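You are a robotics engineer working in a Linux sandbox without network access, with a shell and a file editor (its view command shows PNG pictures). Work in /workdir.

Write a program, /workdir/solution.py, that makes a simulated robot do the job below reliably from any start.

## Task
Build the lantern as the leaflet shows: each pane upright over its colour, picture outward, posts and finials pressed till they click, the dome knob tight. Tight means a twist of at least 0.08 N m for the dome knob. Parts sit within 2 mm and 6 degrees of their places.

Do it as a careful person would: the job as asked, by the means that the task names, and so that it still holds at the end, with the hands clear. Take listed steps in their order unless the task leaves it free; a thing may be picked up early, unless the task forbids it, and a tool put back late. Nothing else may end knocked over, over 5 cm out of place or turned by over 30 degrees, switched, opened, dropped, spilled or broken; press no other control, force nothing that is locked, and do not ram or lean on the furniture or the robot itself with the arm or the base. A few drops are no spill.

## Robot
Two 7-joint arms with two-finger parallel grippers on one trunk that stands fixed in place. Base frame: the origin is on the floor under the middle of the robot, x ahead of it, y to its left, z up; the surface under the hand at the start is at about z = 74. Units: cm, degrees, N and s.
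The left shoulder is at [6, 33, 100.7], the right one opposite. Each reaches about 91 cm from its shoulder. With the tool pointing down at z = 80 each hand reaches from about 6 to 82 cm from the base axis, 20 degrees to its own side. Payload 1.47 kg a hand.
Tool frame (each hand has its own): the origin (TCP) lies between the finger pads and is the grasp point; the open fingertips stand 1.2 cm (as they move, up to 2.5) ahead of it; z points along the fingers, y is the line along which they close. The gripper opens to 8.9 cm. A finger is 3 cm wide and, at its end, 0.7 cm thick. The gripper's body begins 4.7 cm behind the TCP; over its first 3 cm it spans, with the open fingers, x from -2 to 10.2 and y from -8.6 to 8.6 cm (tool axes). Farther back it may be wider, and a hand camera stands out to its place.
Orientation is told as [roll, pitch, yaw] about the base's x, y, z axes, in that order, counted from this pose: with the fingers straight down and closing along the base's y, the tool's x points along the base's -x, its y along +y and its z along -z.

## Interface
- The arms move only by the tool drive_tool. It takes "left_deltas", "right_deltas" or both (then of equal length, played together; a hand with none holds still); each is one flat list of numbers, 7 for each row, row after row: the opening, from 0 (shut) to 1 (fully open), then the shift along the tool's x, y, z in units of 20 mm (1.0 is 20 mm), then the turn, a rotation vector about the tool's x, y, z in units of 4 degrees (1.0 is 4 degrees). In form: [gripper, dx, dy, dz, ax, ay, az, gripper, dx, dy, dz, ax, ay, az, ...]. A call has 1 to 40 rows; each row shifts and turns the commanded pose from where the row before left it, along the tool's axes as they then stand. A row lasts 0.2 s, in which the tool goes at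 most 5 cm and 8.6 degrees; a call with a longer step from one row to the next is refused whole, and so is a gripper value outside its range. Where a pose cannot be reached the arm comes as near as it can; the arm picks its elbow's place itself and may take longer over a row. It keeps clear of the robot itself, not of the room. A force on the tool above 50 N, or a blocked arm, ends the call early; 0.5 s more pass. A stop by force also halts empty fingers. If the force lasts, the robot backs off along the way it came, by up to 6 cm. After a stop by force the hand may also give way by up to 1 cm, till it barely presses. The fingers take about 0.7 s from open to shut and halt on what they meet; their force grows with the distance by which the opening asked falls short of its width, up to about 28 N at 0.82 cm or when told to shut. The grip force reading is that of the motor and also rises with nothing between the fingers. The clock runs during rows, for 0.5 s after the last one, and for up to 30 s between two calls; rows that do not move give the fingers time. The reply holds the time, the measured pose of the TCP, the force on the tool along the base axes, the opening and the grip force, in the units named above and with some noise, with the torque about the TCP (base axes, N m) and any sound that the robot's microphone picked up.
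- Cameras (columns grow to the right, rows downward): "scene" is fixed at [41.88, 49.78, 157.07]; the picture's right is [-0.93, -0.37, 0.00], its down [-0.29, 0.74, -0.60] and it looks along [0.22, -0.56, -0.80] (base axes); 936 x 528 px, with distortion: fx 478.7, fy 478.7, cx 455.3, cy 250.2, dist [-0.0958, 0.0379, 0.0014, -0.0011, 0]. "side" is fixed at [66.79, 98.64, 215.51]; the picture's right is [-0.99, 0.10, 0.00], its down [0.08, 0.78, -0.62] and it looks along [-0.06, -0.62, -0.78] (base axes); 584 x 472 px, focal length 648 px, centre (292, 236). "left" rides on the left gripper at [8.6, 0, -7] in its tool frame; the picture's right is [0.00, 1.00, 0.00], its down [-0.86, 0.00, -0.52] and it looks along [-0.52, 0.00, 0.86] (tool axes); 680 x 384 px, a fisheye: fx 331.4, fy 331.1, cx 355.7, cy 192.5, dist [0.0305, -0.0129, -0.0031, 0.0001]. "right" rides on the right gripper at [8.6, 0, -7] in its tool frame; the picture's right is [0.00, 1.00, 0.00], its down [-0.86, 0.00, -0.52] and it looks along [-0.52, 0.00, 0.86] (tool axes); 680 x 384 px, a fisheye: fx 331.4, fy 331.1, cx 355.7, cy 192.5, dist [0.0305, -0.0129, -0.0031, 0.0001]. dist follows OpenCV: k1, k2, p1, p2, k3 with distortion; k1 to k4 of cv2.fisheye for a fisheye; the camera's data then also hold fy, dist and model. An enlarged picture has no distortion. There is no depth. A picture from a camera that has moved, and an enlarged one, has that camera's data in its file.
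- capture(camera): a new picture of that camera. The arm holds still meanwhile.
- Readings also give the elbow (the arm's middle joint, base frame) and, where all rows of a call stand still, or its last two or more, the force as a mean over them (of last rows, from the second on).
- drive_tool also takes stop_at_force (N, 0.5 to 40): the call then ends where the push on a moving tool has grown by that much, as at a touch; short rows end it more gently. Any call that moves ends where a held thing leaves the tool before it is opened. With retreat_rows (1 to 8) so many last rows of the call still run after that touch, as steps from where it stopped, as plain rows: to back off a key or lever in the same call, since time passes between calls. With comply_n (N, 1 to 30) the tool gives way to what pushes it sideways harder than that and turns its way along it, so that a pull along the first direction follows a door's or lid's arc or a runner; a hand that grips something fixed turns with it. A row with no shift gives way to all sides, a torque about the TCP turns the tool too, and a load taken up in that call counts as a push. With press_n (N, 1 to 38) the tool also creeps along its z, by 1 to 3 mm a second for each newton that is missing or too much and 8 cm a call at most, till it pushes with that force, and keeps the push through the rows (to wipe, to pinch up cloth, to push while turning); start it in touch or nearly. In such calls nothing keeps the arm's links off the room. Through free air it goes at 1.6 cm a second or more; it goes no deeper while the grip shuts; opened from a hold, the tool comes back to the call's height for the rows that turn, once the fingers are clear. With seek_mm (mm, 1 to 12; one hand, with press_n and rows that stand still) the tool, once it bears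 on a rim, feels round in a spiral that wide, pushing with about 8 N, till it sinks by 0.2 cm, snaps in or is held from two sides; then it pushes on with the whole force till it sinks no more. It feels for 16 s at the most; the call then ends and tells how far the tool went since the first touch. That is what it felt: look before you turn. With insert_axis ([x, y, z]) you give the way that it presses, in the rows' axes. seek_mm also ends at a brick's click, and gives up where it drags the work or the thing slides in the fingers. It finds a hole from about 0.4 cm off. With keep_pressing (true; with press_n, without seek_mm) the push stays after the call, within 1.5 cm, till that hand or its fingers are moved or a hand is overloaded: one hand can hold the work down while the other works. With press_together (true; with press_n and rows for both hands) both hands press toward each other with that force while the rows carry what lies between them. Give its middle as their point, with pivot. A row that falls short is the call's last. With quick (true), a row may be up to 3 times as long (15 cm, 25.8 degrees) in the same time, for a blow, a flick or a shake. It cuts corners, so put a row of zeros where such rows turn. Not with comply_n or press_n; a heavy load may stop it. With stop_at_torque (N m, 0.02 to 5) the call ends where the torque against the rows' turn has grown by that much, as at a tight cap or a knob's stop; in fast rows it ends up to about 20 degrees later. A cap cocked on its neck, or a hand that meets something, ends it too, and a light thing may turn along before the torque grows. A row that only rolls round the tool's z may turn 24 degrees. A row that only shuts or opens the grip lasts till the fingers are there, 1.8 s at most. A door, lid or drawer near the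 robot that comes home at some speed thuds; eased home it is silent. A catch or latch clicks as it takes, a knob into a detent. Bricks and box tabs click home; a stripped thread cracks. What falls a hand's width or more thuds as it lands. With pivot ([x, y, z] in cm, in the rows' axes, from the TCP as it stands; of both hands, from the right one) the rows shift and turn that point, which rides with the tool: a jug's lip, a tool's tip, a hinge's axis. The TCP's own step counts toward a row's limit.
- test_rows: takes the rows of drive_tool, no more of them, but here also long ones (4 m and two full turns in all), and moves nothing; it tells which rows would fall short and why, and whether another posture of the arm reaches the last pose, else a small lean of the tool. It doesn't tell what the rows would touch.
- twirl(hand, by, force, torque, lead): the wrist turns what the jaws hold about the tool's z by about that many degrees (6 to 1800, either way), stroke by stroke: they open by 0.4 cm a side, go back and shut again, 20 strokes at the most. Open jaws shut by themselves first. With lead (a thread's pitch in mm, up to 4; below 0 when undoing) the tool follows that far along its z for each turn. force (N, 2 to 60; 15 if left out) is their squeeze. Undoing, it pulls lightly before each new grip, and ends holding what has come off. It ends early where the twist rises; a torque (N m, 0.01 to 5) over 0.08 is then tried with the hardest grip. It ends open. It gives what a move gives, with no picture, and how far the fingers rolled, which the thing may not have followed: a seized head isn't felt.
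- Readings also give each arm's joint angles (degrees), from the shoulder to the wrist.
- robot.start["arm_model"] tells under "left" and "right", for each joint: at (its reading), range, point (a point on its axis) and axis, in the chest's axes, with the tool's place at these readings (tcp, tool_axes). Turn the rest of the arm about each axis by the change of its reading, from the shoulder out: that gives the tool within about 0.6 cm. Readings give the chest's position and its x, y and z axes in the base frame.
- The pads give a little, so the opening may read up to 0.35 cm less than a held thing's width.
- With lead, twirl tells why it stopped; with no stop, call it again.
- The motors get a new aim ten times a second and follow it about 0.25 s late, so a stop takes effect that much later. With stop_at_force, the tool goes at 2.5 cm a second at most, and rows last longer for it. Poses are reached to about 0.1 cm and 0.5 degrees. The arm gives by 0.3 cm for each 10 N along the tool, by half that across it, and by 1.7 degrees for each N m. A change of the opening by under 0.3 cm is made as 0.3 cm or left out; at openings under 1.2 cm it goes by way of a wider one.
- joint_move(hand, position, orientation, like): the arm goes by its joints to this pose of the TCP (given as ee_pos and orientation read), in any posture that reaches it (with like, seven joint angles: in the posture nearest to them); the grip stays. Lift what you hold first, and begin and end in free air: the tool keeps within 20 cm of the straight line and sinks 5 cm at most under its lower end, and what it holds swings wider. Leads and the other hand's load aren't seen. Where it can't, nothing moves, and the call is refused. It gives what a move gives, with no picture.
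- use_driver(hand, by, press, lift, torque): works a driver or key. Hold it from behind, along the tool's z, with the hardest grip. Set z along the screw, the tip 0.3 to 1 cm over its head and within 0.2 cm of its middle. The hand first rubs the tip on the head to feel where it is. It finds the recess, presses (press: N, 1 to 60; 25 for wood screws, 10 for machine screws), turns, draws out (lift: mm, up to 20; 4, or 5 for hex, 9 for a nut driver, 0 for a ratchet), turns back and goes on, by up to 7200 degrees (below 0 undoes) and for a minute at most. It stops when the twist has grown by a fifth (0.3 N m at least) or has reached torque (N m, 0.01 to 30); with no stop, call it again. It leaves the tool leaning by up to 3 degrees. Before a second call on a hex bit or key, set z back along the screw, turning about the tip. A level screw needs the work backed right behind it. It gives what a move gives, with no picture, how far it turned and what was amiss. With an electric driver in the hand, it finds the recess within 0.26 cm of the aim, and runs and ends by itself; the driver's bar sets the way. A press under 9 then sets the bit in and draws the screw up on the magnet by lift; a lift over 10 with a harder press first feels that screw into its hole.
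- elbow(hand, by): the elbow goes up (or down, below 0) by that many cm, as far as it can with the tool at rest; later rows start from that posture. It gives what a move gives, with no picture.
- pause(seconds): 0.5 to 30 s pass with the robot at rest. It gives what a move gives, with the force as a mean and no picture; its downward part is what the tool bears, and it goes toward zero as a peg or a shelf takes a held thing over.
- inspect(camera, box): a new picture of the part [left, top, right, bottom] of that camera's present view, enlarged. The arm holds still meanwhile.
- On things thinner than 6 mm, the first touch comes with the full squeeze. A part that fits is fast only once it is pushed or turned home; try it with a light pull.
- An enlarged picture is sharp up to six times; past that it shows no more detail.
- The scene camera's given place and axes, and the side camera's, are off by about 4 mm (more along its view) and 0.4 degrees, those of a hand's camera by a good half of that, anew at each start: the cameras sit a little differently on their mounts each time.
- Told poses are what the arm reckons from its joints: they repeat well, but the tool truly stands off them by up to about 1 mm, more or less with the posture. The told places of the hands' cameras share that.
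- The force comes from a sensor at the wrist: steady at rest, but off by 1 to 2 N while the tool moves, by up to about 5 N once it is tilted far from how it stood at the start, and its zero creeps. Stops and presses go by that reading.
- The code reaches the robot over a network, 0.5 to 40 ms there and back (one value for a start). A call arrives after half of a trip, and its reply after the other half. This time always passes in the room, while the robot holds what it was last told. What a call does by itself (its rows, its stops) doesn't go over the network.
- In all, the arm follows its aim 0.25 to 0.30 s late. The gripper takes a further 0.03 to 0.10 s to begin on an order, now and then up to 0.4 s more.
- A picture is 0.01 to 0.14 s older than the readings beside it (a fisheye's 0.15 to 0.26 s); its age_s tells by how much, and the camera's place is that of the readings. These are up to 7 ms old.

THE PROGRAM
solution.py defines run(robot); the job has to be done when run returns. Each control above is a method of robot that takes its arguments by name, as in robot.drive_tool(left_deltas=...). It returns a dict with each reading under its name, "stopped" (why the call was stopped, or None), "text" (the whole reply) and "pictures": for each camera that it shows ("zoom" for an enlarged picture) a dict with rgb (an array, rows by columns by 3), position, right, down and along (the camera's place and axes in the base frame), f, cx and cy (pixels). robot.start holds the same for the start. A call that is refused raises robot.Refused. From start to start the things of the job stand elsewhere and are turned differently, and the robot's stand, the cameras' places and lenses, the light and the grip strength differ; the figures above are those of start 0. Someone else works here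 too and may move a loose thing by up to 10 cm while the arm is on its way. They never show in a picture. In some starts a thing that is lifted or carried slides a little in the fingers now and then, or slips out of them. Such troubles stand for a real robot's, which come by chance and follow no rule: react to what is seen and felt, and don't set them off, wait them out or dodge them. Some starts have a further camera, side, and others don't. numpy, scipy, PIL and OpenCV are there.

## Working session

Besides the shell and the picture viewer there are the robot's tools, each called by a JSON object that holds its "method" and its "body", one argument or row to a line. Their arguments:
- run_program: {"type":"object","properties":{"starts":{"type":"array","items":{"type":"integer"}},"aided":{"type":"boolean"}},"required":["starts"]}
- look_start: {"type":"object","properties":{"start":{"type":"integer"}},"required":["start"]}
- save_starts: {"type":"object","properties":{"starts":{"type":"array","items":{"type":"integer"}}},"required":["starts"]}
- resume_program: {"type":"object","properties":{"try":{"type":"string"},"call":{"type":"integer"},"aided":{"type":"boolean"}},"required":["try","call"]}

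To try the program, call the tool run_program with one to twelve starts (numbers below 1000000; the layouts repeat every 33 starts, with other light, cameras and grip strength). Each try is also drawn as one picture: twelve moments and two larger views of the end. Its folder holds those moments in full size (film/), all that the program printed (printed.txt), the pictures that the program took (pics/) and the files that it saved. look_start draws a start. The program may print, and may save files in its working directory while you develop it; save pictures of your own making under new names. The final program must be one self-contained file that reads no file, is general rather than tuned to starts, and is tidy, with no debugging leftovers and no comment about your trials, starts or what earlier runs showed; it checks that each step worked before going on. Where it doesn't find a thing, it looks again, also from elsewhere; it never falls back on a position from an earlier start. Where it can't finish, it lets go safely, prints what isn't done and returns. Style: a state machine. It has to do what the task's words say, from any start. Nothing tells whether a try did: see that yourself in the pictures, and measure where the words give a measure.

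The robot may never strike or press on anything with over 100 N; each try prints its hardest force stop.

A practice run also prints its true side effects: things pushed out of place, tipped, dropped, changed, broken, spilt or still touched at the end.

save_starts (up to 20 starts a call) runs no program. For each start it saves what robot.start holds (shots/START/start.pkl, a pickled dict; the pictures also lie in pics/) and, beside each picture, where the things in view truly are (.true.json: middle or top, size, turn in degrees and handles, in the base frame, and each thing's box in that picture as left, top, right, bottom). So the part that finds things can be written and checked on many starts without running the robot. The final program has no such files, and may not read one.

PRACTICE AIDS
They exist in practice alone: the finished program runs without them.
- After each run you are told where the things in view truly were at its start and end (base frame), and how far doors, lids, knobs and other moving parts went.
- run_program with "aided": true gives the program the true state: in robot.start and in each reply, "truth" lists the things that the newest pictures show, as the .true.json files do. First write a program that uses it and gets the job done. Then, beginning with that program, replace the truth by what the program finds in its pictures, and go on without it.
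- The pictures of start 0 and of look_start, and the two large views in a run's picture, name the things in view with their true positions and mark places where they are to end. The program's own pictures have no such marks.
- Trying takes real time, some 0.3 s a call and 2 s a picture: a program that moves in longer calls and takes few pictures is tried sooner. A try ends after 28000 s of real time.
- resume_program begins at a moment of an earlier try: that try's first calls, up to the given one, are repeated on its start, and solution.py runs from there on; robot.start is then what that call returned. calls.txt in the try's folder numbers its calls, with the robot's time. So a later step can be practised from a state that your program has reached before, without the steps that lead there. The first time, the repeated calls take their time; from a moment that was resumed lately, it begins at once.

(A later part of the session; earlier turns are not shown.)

```bash
cd /workdir; wc -l dev/src/*.py dev/*.py dev/exp/*.py; cat dev/src/00_head.py dev/src/10_arm.py
```

```text
   178 dev/src/00_head.py
   251 dev/src/10_arm.py
   126 dev/src/20_view.py
   170 dev/src/30_shapes.py
   105 dev/src/40_fit.py
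   152 dev/src/45_search.py
   223 dev/src/50_bench.py
   134 dev/src/60_pilot.py
   237 dev/src/65_plan.py
   292 dev/src/70_builder.py
     8 dev/build.py
  1868 dev/core.py
    29 dev/lib0.py
    14 dev/montage.py
    74 dev/off.py
    30 dev/pic.py
    88 dev/plantest.py
     7 dev/truth.py
    23 dev/exp/calib.py
    17 dev/exp/dbg.py
    35 dev/exp/gather.py
    28 dev/exp/geom.py
     1 dev/exp/limit.py
    22 dev/exp/phys1.py
    33 dev/exp/phys2.py
    35 dev/exp/phys3.py
    17 dev/exp/phys4.py
    15 dev/exp/phys5.py
     1 dev/exp/surveyonly.py
    16 dev/exp/t1.py
    65 dev/exp/trace.py
  4294 total
"""Builds the festival lantern as its leaflet shows.

The job is a state machine (see Builder.run): survey the table, set the tea light, press in the
posts, slide in the panes, put on the roof, press on the finials, screw on the knob, check, park.
Every part is found by fitting a model of it to pictures of the hand cameras, is looked at again
just before it is gripped, is measured in the fingers before it is joined, and is checked after.
Units are cm, degrees and N. A pose is a 4 x 4 matrix in the robot's base frame.
"""
import contextlib
import itertools
from dataclasses import dataclass
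from enum import Enum, auto

import cv2
import numpy as np
from scipy.spatial.transform import Rotation

X, Y, Z = np.eye(3)
NO_BOXES = np.zeros((0, 4, 4))


class Trouble(Exception):
    """A step did not go as planned; the state machine looks again and retries."""


class Slipped(Trouble):
    """The fingers have lost the part that they held."""


# ---------------------------------------------------------------------------------------------
# Geometry
# ---------------------------------------------------------------------------------------------

def unit(v):
    v = np.asarray(v, float)
    return v / (np.linalg.norm(v, axis=-1, keepdims=True) + 1e-12)


def norm(v):
    return float(np.linalg.norm(v))


def spin(vector):
    """Rotation matrix of a rotation vector in degrees."""
    return cv2.Rodrigues(np.radians(np.asarray(vector, float)))[0]


def spin_of(matrix):
    """Rotation vector, in degrees, of a rotation matrix."""
    return Rotation.from_matrix(matrix).as_rotvec(degrees=True)


def angle(a, b):
    return float(np.degrees(np.arctan2(norm(np.cross(a, b)), np.dot(a, b))))


def arc(a, b):
    """Rotation vector of the shortest turn from direction a to direction b."""
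    return unit(np.cross(a, b)) * angle(a, b)


def heading(v):
    return float(np.degrees(np.arctan2(v[1], v[0])))


def level(degrees):
    """The horizontal unit vector with this heading."""
    return np.array([np.cos(np.radians(degrees)), np.sin(np.radians(degrees)), 0.0])


def wrap(degrees, period=360.0):
    return (degrees + period / 2) % period - period / 2


def frame(rotation=np.eye(3), position=(0, 0, 0)):
    pose = np.eye(4)
    pose[:3, :3], pose[:3, 3] = rotation, position
    return pose


def axes(y, z):
    """Rotation with this z axis and with its y axis as near y as can be."""
    z = unit(z)
    x = unit(np.cross(y, z))
    return np.column_stack([x, np.cross(z, x), z])


def about(axis):
    """Some rotation whose z axis is this one."""
    return axes(Y if abs(unit(axis)[1]) < 0.8 else X, axis)


def inv(pose):
    return frame(pose[:3, :3].T, -pose[:3, :3].T @ pose[:3, 3])


def apply(pose, points):
    return np.asarray(points, float) @ pose[:3, :3].T + pose[:3, 3]


def moved(pose, shift):
    return frame(pose[:3, :3], pose[:3, 3] + shift)


def backed(pose, distance):
    """The pose drawn back along its own z axis."""
    return moved(pose, -distance * pose[:3, 2])


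def nudged(pose, change):
    """The pose shifted by change[:3] and turned by change[3:], both in its own axes."""
    return pose @ frame(spin(change[3:]), change[:3])


def flat(v):
    return np.array([v[0], v[1], 0.0])


def gap(a, b):
    """Horizontal distance between two poses."""
    return norm(a[:2, 3] - b[:2, 3])


def ramp(value, off, on):
    return np.clip((value - off) / (on - off), 0, 1)


def box(low, high):
    """A box is the matrix that takes the cube from -1 to 1 onto it; a pose times a box is a box."""
    low, high = np.array(low, float), np.array(high, float)
    return frame(np.diag(np.abs(high - low) / 2), (low + high) / 2)


def column(half_x, half_y, bottom, top):
    return box((-half_x, -half_y, bottom), (half_x, half_y, top))


def grown(boxes, margin):
    sizes = np.linalg.norm(boxes[:, :3, :3], axis=1, keepdims=True)
    boxes = boxes.copy()
    boxes[:, :3, :3] *= np.maximum(sizes + margin, 0.01) / sizes
    return boxes


def swept(poses, boxes):
    """The boxes at each of the poses."""
    return (np.array(poses)[:, None] @ boxes).reshape(-1, 4, 4)


def heights(boxes):
    """The heights of the lowest and the highest corner of the boxes."""
    middles, halves = boxes[:, 2, 3], np.abs(boxes[:, 2, :3]).sum(1)
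    return float((middles - halves).min()), float((middles + halves).max())


def clearance(first, second):
    """The least gap between two sets of boxes, by their separating axes, up to 3 cm."""
    a, b = first[:, :3], second[:, :3]
    between = a[:, None, :, 3] - b[None, :, :, 3]
    spans = np.abs(a[:, None, :, :3]).sum(-1) + np.abs(b[None, :, :, :3]).sum(-1)
    i, j = np.nonzero((np.abs(between) < spans + 3.0).all(-1))
    a, b = a[i, :, :3].swapaxes(1, 2), b[j, :, :3].swapaxes(1, 2)
    crossed = np.cross(a[:, :, None], b[:, None]).reshape(-1, 9, 3)
    directions = unit(np.concatenate([a, b, crossed + 1e-6 * a[:, :1]], 1))
    extents = np.abs(directions @ np.concatenate([a, b], 1).swapaxes(1, 2)).sum(-1)
    gaps = np.abs(directions @ between[i, j][..., None])[..., 0] - extents
    return float(gaps.max(-1).min(initial=3.0))


def hidden(eye, points, boxes, inside=True):
    """Which of the points lie behind one of the boxes, or inside one."""
    into = np.linalg.inv(boxes)
    start = (into[:, :3, :3] @ eye + into[:, :3, 3])[:, None]
    way = (points - eye) @ into[:, :3, :3].swapaxes(1, 2) + 1e-9
    one, other = (-1 - start) / way, (1 - start) / way
    enter, leave = np.minimum(one, other).max(-1), np.maximum(one, other).min(-1)
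    return ((enter < leave) & (enter > 0) & ((enter if inside else leave) < 1)).any(0)


# ---------------------------------------------------------------------------------------------
# The arms
# ---------------------------------------------------------------------------------------------

TOOL_DOWN = np.diag([-1.0, 1.0, -1.0])
FULL_OPENING = 8.9
GIVE = 0.01  # cm that a feeling hand moves aside for each N that pushes it sideways
LENS = frame(np.column_stack([Y, [-0.8558, 0, -0.5173], [-0.5173, 0, 0.8558]]), (8.57, 0, -7.1))


def aimed(turn, lean=0.0):
    """A rotation of the tool, pointing down. Below 0 it leans to the side of its camera."""
    return spin(Z * turn) @ spin(Y * lean) @ TOOL_DOWN


def fingertip(opening):
    """How far ahead of the TCP the fingertips stand."""
    return float(np.sqrt(5.5 ** 2 - (opening / 2 - 0.9) ** 2) - 3.0)


def gripper(opening):
    """The gripper as boxes in the tool frame. The first SEEN_BOXES show in its camera's pictures."""
    tip, half = fingertip(opening), opening / 2
    finger = [(1.5, 0.0, 0.7, -3.9, 0.0), (0.75, 0.7, 1.35, -3.9, -0.8),
              (1.3, 0.2, 2.6, -5.8, -3.7), (1.3, 2.0, 5.2, -10.5, -5.3)]
    boxes = [box((-x, side * (half + inner), tip + back), (x, side * (half + outer), tip + front))
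             for x, inner, outer, back, front in finger for side in (-1, 1)]
    boxes += [column(2.6, 5.2, -8.0, -4.7), column(3.75, 5.2, -19.0, -8.0),
              column(5.0, 5.0, -30.0, -19.0), box((-5.5, -1.6, -12.2), (-3.2, 1.6, -7.8)),
              box((7.3, -2.2, -10.2), (11.1, 2.2, -6.2)), box((3.7, -1.0, -13.0), (8.0, 1.0, -9.0))]
    return np.array(boxes)


SEEN_BOXES = 9


class Chain:
    """Kinematics of one arm, from the model that the robot gives."""

    def __init__(self, model, chest):
        self.at = np.array(model["at"])
        self.range = np.array(model["range"])
        self.points = apply(chest, model["point"])
        self.axes = unit(np.array(model["axis"]) @ chest[:3, :3].T)
        tool = np.array(model["tool_axes"]).T
        self.tool = chest @ frame(axes(tool[:, 1], tool[:, 2]), model["tcp"])
        shoulder, elbow, wrist = self.points[[0, 3, 5]]
        self.shoulder = shoulder
        self.roll_sense = np.sign(self.axes[6] @ self.tool[:3, 2])
        self.length = norm(elbow - shoulder) + norm(wrist - elbow)
        local = apply(inv(self.tool), wrist)
        self.wrist_back, self.wrist_aside = -local[2], norm(local[:2])

    def forward(self, joints):
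        """The tool's pose, and a point and the direction of every joint's axis."""
        pose, points, directions = np.eye(4), [], []
        for point, axis, change in zip(self.points, self.axes, joints - self.at):
            points.append(apply(pose, point))
            directions.append(pose[:3, :3] @ axis)
            rotation = spin(axis * change)
            pose = pose @ frame(rotation, point - rotation @ point)
        return pose @ self.tool, np.array(points), np.array(directions)

    def solve(self, goal, joints):
        """The joint angles next to the given ones that reach the goal, or None."""
        for _ in range(25):
            pose, points, directions = self.forward(joints)
            error = np.r_[(goal[:3, 3] - pose[:3, 3]) / 25,
                          np.radians(spin_of(goal[:3, :3] @ pose[:3, :3].T))]
            if norm(error) < 0.004:
                return joints
            jacobian = np.vstack([np.cross(directions, pose[:3, 3] - points).T / 25, directions.T])
            step = jacobian.T @ np.linalg.solve(jacobian @ jacobian.T + 0.002 * np.eye(6), error)
            joints = joints + np.degrees(step) / max(1.0, np.abs(step).max() / 0.3)
        return None

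    def follow(self, poses, joints):
        """The joint angles at the end of these poses, as far as they can be foreseen, or None."""
        for pose in poses[::-4][::-1]:
            joints = self.solve(pose, joints)
            if joints is None:
                break
        return joints

    def within_reach(self, pose):
        """The pose, drawn toward the shoulder if the arm is too short for it."""
        inward = unit(flat(self.shoulder - pose[:3, 3]))
        for _ in range(8):
            pose = moved(pose, inward * max(0.0, 1.5 - self.slack(pose)))
        return pose

    def slack(self, pose):
        """How many cm the arm has to spare in length with the tool at this pose."""
        back = pose[:3, 3] - self.wrist_back * pose[:3, 2] - self.shoulder
        along = back @ pose[:3, 2]
        across = norm(back - along * pose[:3, 2]) - self.wrist_aside
        return self.length - float(np.hypot(along, across))

    def effort(self, *poses):
        """How awkward these poses are: near the end of the reach, or of the wrist's roll."""
        slack = min(self.slack(pose) for pose in poses)
        if slack < 1.5:
            return np.inf
        elbow = apply(inv(poses[0]), self.shoulder * (1, 1.35, 1.2))
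        return ramp(slack, 6, 1.5) - 0.02 * slack + 1.5 * ramp(abs(heading(elbow)), 45, 0)


def blend(start, goal, extra_roll=0.0, shift=4.0, turn=7.5):
    """Poses from start to goal in even steps: a straight line, the shortest tilt, and a roll."""
    tilt = arc(start[:3, 2], goal[:3, 2])
    roll = spin_of((spin(tilt) @ start[:3, :3]).T @ goal[:3, :3])[2] + extra_roll
    way = goal[:3, 3] - start[:3, 3]
    count = max(1, int(np.ceil(max(norm(way) / shift, np.hypot(norm(tilt), roll) / turn) - 1e-6)))
    return [frame(spin(tilt * k) @ start[:3, :3] @ spin(Z * roll * k), start[:3, 3] + way * k)
            for k in np.arange(1, count + 1) / count]


class Link:
    """The calls to the robot, with the newest readings and a count of the clicks heard."""

    def __init__(self, robot):
        self.robot = robot
        self.readings = dict(robot.start)
        self.clicks = 0

    def call(self, name, **arguments):
        try:
            reply = getattr(self.robot, name)(**arguments)
        except self.robot.Refused as refusal:
            raise Trouble(f"{name} was refused: {refusal}") from None
        if "t" in reply:
            self.readings = reply
        self.clicks += any(sound in str(reply.get("heard")) for sound in ("snap", "click"))
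        return reply


class Hand:
    """One arm with its gripper and camera, and the part that it holds."""

    def __init__(self, link, name):
        self.link, self.name = link, name
        self.side = 1 if name == "left" else -1
        start = link.readings
        chest = frame(np.array(start["chest axes"]).T, start["chest position"])
        self.chain = Chain(link.robot.start["arm_model"][name], chest)
        self.camera = link.call("capture", camera=name)["pictures"][name]
        self.mount, self.gain = np.eye(4), np.ones(3)
        self.opening = self.width
        self.part, self.hold = None, None
        self.zero = np.zeros(3)
        self.parked = False

    def reading(self, key):
        return self.link.readings[f"{self.name}_{key}"]

    @property
    def pose(self):
        turn = Rotation.from_euler("xyz", self.reading("orientation"), degrees=True).as_matrix()
        return frame(turn @ TOOL_DOWN, self.reading("ee_pos"))

    @property
    def joints(self):
        return np.array(self.reading("joint angles"))

    @property
    def width(self):
        return self.reading("finger_gap")

    @property
    def body(self):
        """The boxes of the gripper and its load, in the tool frame."""
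        load = self.hold @ self.part.shape.boxes if self.part else gripper(self.opening)
        return np.concatenate([gripper(self.width), load])

    @property
    def force(self):
        """The force on the tool since it was last tared."""
        mean = self.link.readings.get(f"{self.name}_mean force", self.reading("force"))
        return np.array(mean) - self.zero

    def tare(self):
        self.zero = self.zero + self.force

    def rows(self, poses):
        """The argument of drive_tool or test_rows that leads through these poses."""
        values = []
        for before, after in zip(poses, poses[1:]):
            step = inv(before) @ after
            values += [min(self.opening / FULL_OPENING, 1.0), *(step[:3, 3] / 2),
                       *(spin_of(step[:3, :3]) / 4)]
        return {f"{self.name}_deltas": [round(float(value), 6) for value in values]}

    def can_follow(self, poses):
        """Asks the robot whether the arm can go through these poses from where it is."""
        every = 1 + len(poses) // 39
        reply = self.link.call("test_rows", **self.rows([self.pose, *poses[::-every][::-1]]))
        return "fall short" not in reply["text"]

    def drive(self, poses, rest=2, **options):
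        """Goes through the poses and rests for some rows. Tells why it stopped early, if it did."""
        poses = [self.pose, *poses]
        poses += poses[-1:] * rest
        for first in range(0, len(poses) - 1, 40):
            reply = self.link.call("drive_tool", **self.rows(poses[first:first + 41]), **options)
            if self.part:
                self.part.pose = self.pose @ self.hold
                if self.width < self.part.shape.width / 2:
                    part, self.part = self.part, None
                    raise Slipped(f"the {part.shape.name} slipped out of the fingers")
            if reply["stopped"]:
                return reply["stopped"]
        return None

    def shift(self, way, step=2.0, **options):
        return self.drive(blend(self.pose, moved(self.pose, way), shift=step), **options)

    def grip(self, opening):
        self.opening = opening
        self.drive([], rest=4)

    def settle(self, goal, tolerance=0.04):
        """Makes a short move in free air, and corrects what error is left of it."""
        for _ in range(4):
            error = inv(goal) @ self.pose
            if norm(error[:3, 3]) < tolerance and norm(spin_of(error[:3, :3])) < 7 * tolerance:
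                return
            self.drive(blend(self.pose, goal, shift=1.0, turn=3.0), rest=3)
        if norm(goal[:3, 3] - self.pose[:3, 3]) > tolerance + 0.2:
            raise Trouble(f"the {self.name} hand falls short of its goal")

    def feel_down(self, depth, limit, step=0.12):
        """Goes down step by step, giving way to the sides, till it is so deep, pushes with the
        limit or hears a click. Tells how much of the depth is left."""
        floor, clicks = self.pose[2, 3] - depth, self.link.clicks
        for _ in range(60):
            left, push = self.pose[2, 3] - floor, max(self.force[2], 0.0)
            if left < 0.04 or push > limit or self.link.clicks > clicks:
                break
            down = min(step, left + 0.02) + min(0.012 * push, 0.02 * (limit - push))
            guard = {"stop_at_force": limit + 2} if step > 0.25 else {}
            if self.shift(GIVE * flat(self.force) - Z * down, step=0.5, **guard) and not guard:
                break
        return self.pose[2, 3] - floor

    def ease(self):
        """Backs off upward till the tool no longer pushes."""
        for _ in range(6):
            if self.force[2] < 1.0:
                return
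            self.shift(GIVE * flat(self.force) + Z * (0.04 * self.force[2] + 0.02))
```

```bash
cd /workdir; cat dev/src/20_view.py dev/src/30_shapes.py
```

```text
# ---------------------------------------------------------------------------------------------
# Pictures
# ---------------------------------------------------------------------------------------------

FINEST = 36  # pixels per cm; the models are no truer than that
MAT_COLOUR = np.array([0.79, 1.0, 0.83])

# How much a pixel has of each tint, from its channels as shares of the brightest one.
TINTS = {
    "gold": lambda r, g, b, light: ramp(np.minimum(r, g) - b, 0.25, 0.38),
    "yellow": lambda r, g, b, light: ramp(np.minimum(r, g) - b, 0.1, 0.2) * ramp(g, 0.66, 0.76),
    "red": lambda r, g, b, light: ramp(r - g - 1.5 * np.maximum(g - b, 0), 0.22, 0.38),
    "blue": lambda r, g, b, light: ramp(b - r, 0.15, 0.3) * ramp(b - g, 0.0, 0.1),
    "green": lambda r, g, b, light: ramp(g - r, 0.25, 0.36) * ramp(g - b, 0.0, 0.1),
    "brown": lambda r, g, b, light: ramp(r - g, 0.15, 0.22) * ramp(r - g, 0.55, 0.45),
    "wood": lambda r, g, b, light: ramp(r - b, 0.08, 0.16) * ramp(r - g, 0.36, 0.26),
    "mat": lambda r, g, b, light: ramp(g - r, 0.03, 0.1) * ramp(g - b, 0.0, 0.05),
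    "white": lambda r, g, b, light: ramp(np.ptp([r, g, b], 0), 0.15, 0.07) * ramp(light, 0.25, 0.4),
}


class View:
    """A picture by a hand's camera. The camera's pose is corrected by the hand's mount."""

    def __init__(self, picture, hand):
        self.picture, self.hand, self.tool = picture, hand, hand.pose
        self.fingers = self.tool @ gripper(hand.width)[:SEEN_BOXES]
        self.load = hand.part.boxes if hand.part else NO_BOXES
        self.maps = {}

    @property
    def pose(self):
        return self.tool @ LENS @ self.hand.mount

    @property
    def eye(self):
        return self.pose[:3, 3]

    def map(self, name):
        """The picture in balanced colours ("colour"), or how much of a tint each pixel has."""
        if name == "colour" and name not in self.maps:
            smooth = cv2.GaussianBlur(self.picture["rgb"].astype(np.float32), (0, 0), 0.8)
            gain = self.hand.gain.astype(np.float32)
            self.maps[name] = np.minimum(smooth * gain / 255, gain.min())
        elif name not in self.maps:
            light = self.map("colour").max(-1)
            shares = np.moveaxis(self.map("colour"), -1, 0) / (light + 0.04)
            self.maps[name] = TINTS[name](*shares, light)
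        return self.maps[name]

    def pixels(self, points):
        return lens_pixels(self.picture, apply(inv(self.pose), points))

    def shows(self, pixels, margin):
        size = np.array(self.picture["rgb"].shape[1::-1])
        return ((pixels >= margin) & (pixels <= size - 1 - margin)).all(-1)

    def paint(self, mask, boxes):
        """Clears the mask where the picture shows these boxes."""
        ring = along_sides([(-1, -1), (1, -1), (1, 1), (-1, 1)], 6)
        faces = [np.insert(ring, axis, side, axis=1) for axis in range(3) for side in (-1, 1)]
        for one in boxes:
            for face in self.pixels(apply(one, faces)):
                cv2.fillPoly(mask, [np.round(face).astype(np.int32)], 0)


def along_sides(corners, count):
    """So many points on each side of a polygon."""
    corners = np.array(corners, float)
    points = np.linspace(corners, np.roll(corners, -1, 0), count, endpoint=False, axis=1)
    return points.reshape(-1, corners.shape[-1])


def lens_pixels(camera, points):
    """Pixel coordinates of points that are given in the camera's own axes."""
    x, y, z = np.moveaxis(points, -1, 0)
    radius = np.hypot(x, y) + 1e-9
    theta = np.arctan2(radius, z)
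    if camera.get("model") == "fisheye":
        bent = theta * np.polyval([*camera["dist"][::-1], 1.0], np.minimum(theta, 1.3) ** 2)
    else:
        bent = np.tan(np.minimum(theta, 1.45))
    return np.stack([camera["cx"] + camera["f"] * x * bent / radius,
                     camera["cy"] + camera.get("fy", camera["f"]) * y * bent / radius], -1)


def sample(image, pixels, border=cv2.BORDER_REPLICATE):
    """The image's values at a grid of pixel coordinates."""
    return cv2.remap(image, pixels.astype(np.float32), None, cv2.INTER_LINEAR, borderMode=border)


def white_balance(views):
    """The gains that give the mat its known colour in these pictures of one camera."""
    pixels = np.concatenate([view.picture["rgb"].reshape(-1, 3) for view in views]).astype(float)
    greenish = pixels[(pixels[:, 1] > 1.07 * pixels[:, [0, 2]].max(1)) & (pixels[:, 1] > 50)]
    if len(greenish) < 1000:
        raise Trouble("the mat is not to be seen")
    colour = np.median(greenish, 0)
    return MAT_COLOUR * colour[1] / colour


def reduced(picture, focal):
    """The picture scaled down to this focal length, if its own is longer."""
    scale = min(1.0, focal / picture["f"])
    rgb = cv2.resize(picture["rgb"], None, fx=scale, fy=scale, interpolation=cv2.INTER_AREA)
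    return {"rgb": rgb, "f": picture["f"] * scale,
            **{key: (picture[key] + 0.5) * scale - 0.5 for key in ("cx", "cy")}}


def snap(hand):
    return View(hand.link.call("capture", camera=hand.name)["pictures"][hand.name], hand)


def zoom(hand, points, margin=1.0):
    """An enlarged picture by the hand's camera of the points and so many cm around them."""
    camera = hand.camera
    local = apply(inv(hand.pose @ LENS @ hand.mount), np.reshape(points, (-1, 3)))
    pixels = lens_pixels(camera, local)
    pad = margin * camera["f"] / np.linalg.norm(local, axis=1).min()
    height, width = camera["rgb"].shape[:2]
    low = np.clip(pixels.min(0) - pad, 0, [width - 40, height - 40])
    high = np.clip(pixels.max(0) + pad, low + 40, [width, height])
    reply = hand.link.call("inspect", camera=hand.name, box=[int(v) for v in (*low, *high)])
    return View(reduced(reply["pictures"]["zoom"], FINEST * local[:, 2].mean()), hand)


# ---------------------------------------------------------------------------------------------
# Models of the things. Each has its origin in the middle of its underside, and z up.
# ---------------------------------------------------------------------------------------------

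@dataclass
class Shape:
    """What a kind of thing looks like and how much room it takes."""

    name: str
    boxes: list
    edges: list = ()
    width: float = 0.0
    profile: list = None
    face: str = None

    def __post_init__(self):
        self.boxes = np.array(self.boxes)
        self.middle = self.boxes[0][:3, 3]


@dataclass(eq=False)
class Thing:
    """A thing in the room. A part that is built in has its seat: its pose on the base."""

    shape: Shape
    pose: np.ndarray = None
    seat: np.ndarray = None

    @property
    def boxes(self):
        return self.pose @ self.shape.boxes

    @property
    def middle(self):
        return apply(self.pose, self.shape.middle)

    @property
    def corners(self):
        cube = np.array(list(itertools.product((-1, 1), repeat=3)))
        return np.concatenate([apply(one, cube) for one in self.boxes])

    @property
    def tilt(self):
        return angle(self.pose[:3, 2], Z)

    @property
    def lies(self):
        return self.tilt > 45


def edge_samples(starts, ends, one, other, centre):
    """Points along edges, each with the normals of the edge's two faces and the way inward."""
    samples = []
    for start, end, first, second in zip(*(np.reshape(a, (-1, 3)) for a in (starts, ends, one, other))):
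        length = norm(end - start)
        count = 1 if length < 0.28 else max(4, int(np.sqrt(length) * 7))
        for share in (np.arange(count) + 0.75) / (count + 0.5):
            point = start + share * (end - start)
            samples.append([point, first, second, centre - point])
    return np.array(samples)


def loft(tint, rings):
    """The edges of a body that is spanned by rings of corners, the lowest ring first."""
    rings = np.array(rings, float)
    after = np.roll(rings, -1, 1)
    sides = after - rings
    faces = unit(np.cross(sides[:-1] + sides[1:], rings[1:] - rings[:-1]))
    cap = np.broadcast_to(Z, rings[:1].shape)
    layers = np.concatenate([-cap, faces, cap])
    return tint, edge_samples([*rings, *rings[:-1]], [*after, *rings[1:]], [*layers[:-1], *faces],
                              [*layers[1:], *np.roll(faces, 1, 1)], rings.mean((0, 1)))


def rectangle(half_x, half_y, z=0.0):
    return np.array([(-half_x, -half_y, z), (half_x, -half_y, z),
                     (half_x, half_y, z), (-half_x, half_y, z)])


def circle(radius, z=0.0, sides=48):
    return np.array([radius * level(360 * k / sides) + z * Z for k in range(sides)])


def block(tint, half_x, half_y, bottom, top):
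    return loft(tint, [rectangle(half_x, half_y, bottom), rectangle(half_x, half_y, top)])


def revolved(tint, profile):
    return loft(tint, [circle(radius, z) for z, radius in profile])


def marking(tint, corners, place):
    """The outline of a patch of colour in the plane z = 0 of the place."""
    starts = apply(place, corners + 0.01 * Z)
    ends, normal = np.roll(starts, -1, 0), place[:3, 2]
    outward = 1e-3 * unit(np.cross(ends - starts, normal))
    return tint, edge_samples(starts, ends, outward + normal, outward - normal, starts.mean(0))


def turned(degrees, position=(0, 0, 0)):
    return frame(spin(Z * degrees), position)


SIDES = {"blue": 0, "green": 90, "red": 180, "yellow": 270}
QUARTERS = [turned(degrees) for degrees in SIDES.values()]
CORNER = 4.7
MAT_THICKNESS = 0.8

MAT = Shape("mat", [column(16.0, 33.5, 0.0, MAT_THICKNESS)],
            [marking("mat", rectangle(16.0, 33.5), turned(0, Z * MAT_THICKNESS))])
TABLE = Shape("table", [column(90.0, 120.0, -5.0, 0.0)])
LANTERN = Shape("lantern", [column(6.3, 6.3, 0.0, 15.5)])
LEAFLET = Shape("leaflet", [frame(spin(Y * 15)) @ box((-0.5, -23, 0), (14, 23, 32))])
POST_RACK = Shape("post rack", [column(2.4, 10.4, 0.0, 1.5)], [block("wood", 2.4, 10.4, 0.0, 1.5)])
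PANE_RACK = Shape("pane rack", [column(2.6, 10.8, 0.0, 0.6), box((0.3, -10.8, 0), (1.4, 10.8, 2.2)),
                                box((-1.4, -10.8, 0), (-0.3, 10.8, 2.2))],
                  [block("wood", 2.6, 10.8, 0.0, 0.6)])

BASE = Shape("base", [column(6.2, 6.2, 0.0, 2.0)],
             [marking(tint, rectangle(0.456, 3.5), turned(side) @ turned(0, (5.5, 0, 2.0)))
              for tint, side in SIDES.items()])

TEA_LIGHT_PROFILE = [(0.0, 1.9), (2.05, 1.9)]
TEA_LIGHT = Shape("tea light", [column(1.9, 1.9, 0.0, 2.05), column(0.5, 0.5, 2.05, 3.7)],
                  [revolved("white", TEA_LIGHT_PROFILE)], 3.75, TEA_LIGHT_PROFILE)


def post_edges():
    """The outline of a post, without the ends of its grooves."""
    tint, samples = loft("gold", [rectangle(half, half, z) for z, half in ((0, 0.8), (9.85, 0.8), (10, 0.72))])
    return [(tint, samples[np.abs(samples[:, 0, :2]).min(1) > 0.3])]


POST = Shape("post", [column(0.8, 0.8, 0.0, 10.0), column(0.55, 0.55, -0.9, 0.0)], post_edges(), 1.6)


def pane_shape(colour):
    """A pane. Its picture faces along x."""
    picture = frame(np.column_stack([Y, Z, X]), (0.15, 0, 4.95))
    end = frame(np.column_stack([X, -Z, Y]), (0, 4.25, 4.95))
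    tint = "gold" if colour == "yellow" else colour
    edges = [block(None, 0.15, 4.25, 0.0, 9.9), marking(tint, rectangle(4.25, 4.95), picture),
             marking("white", rectangle(0.15, 4.25), turned(0, Z * 9.9)),
             *(marking("white", rectangle(0.15, 4.95), half @ end) for half in QUARTERS[::2])]
    return Shape(f"{colour} pane", [column(0.15, 4.25, 0.0, 9.9)], edges, 0.3, face=tint)


PANE_BORDER = np.array([(0, y, z) for y in (-3.8, 3.8) for z in (4.5, 6.5, 8.5)]
                       + [(0, y, 9.3) for y in (-3.6, -2, 2, 3.6)])
PANES = {colour: pane_shape(colour) for colour in ("green", "blue", "red", "yellow")}

ROOF = Shape("roof", [column(6.2, 6.2, 0.8, 1.4), column(3.7, 3.7, 0.0, 0.8), column(3.0, 3.0, 1.4, 3.0),
                      column(1.7, 1.7, 3.0, 4.6), column(0.3, 0.3, 4.6, 5.6)],
             [block("red", 6.2, 6.2, 0.8, 1.4),
              *(marking("yellow", circle(0.25, sides=8), quarter @ turned(0, (4.66, y, 1.4)))
                for quarter in QUARTERS for y in (-1.82, 1.82)),
              *(marking("white", circle(0.125, sides=4), quarter @ turned(0, (5.86, y, 1.4)))
                for quarter in QUARTERS for y in np.linspace(-5.86, 5.86, 21)[1:])], 3.4)

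FINIAL_PROFILE = [(0.0, 0.78), (0.1, 0.85), (0.55, 0.85), (1.0, 0.85), (1.2, 0.9), (1.45, 0.84),
                  (1.7, 0.72), (1.95, 0.57), (2.22, 0.36), (2.45, 0.19), (2.68, 0.11), (2.8, 0.08)]
FINIAL = Shape("finial", [column(0.85, 0.85, 0.0, 1.9), column(0.4, 0.4, 1.9, 2.8)],
               [revolved("gold", FINIAL_PROFILE)], 1.75, FINIAL_PROFILE)

KNOB_PROFILE = [(0.0, 1.3), (0.1, 1.37), (1.5, 1.37), (1.75, 1.4), (2.05, 1.3), (2.5, 1.0),
                (2.9, 0.7), (3.25, 0.3), (3.6, 0.17), (3.8, 0.1)]
KNOB = Shape("dome knob", [column(1.37, 1.37, 0.0, 2.6), column(0.7, 0.7, 2.6, 3.8)],
             [revolved("gold", KNOB_PROFILE)], 2.8, KNOB_PROFILE)
```

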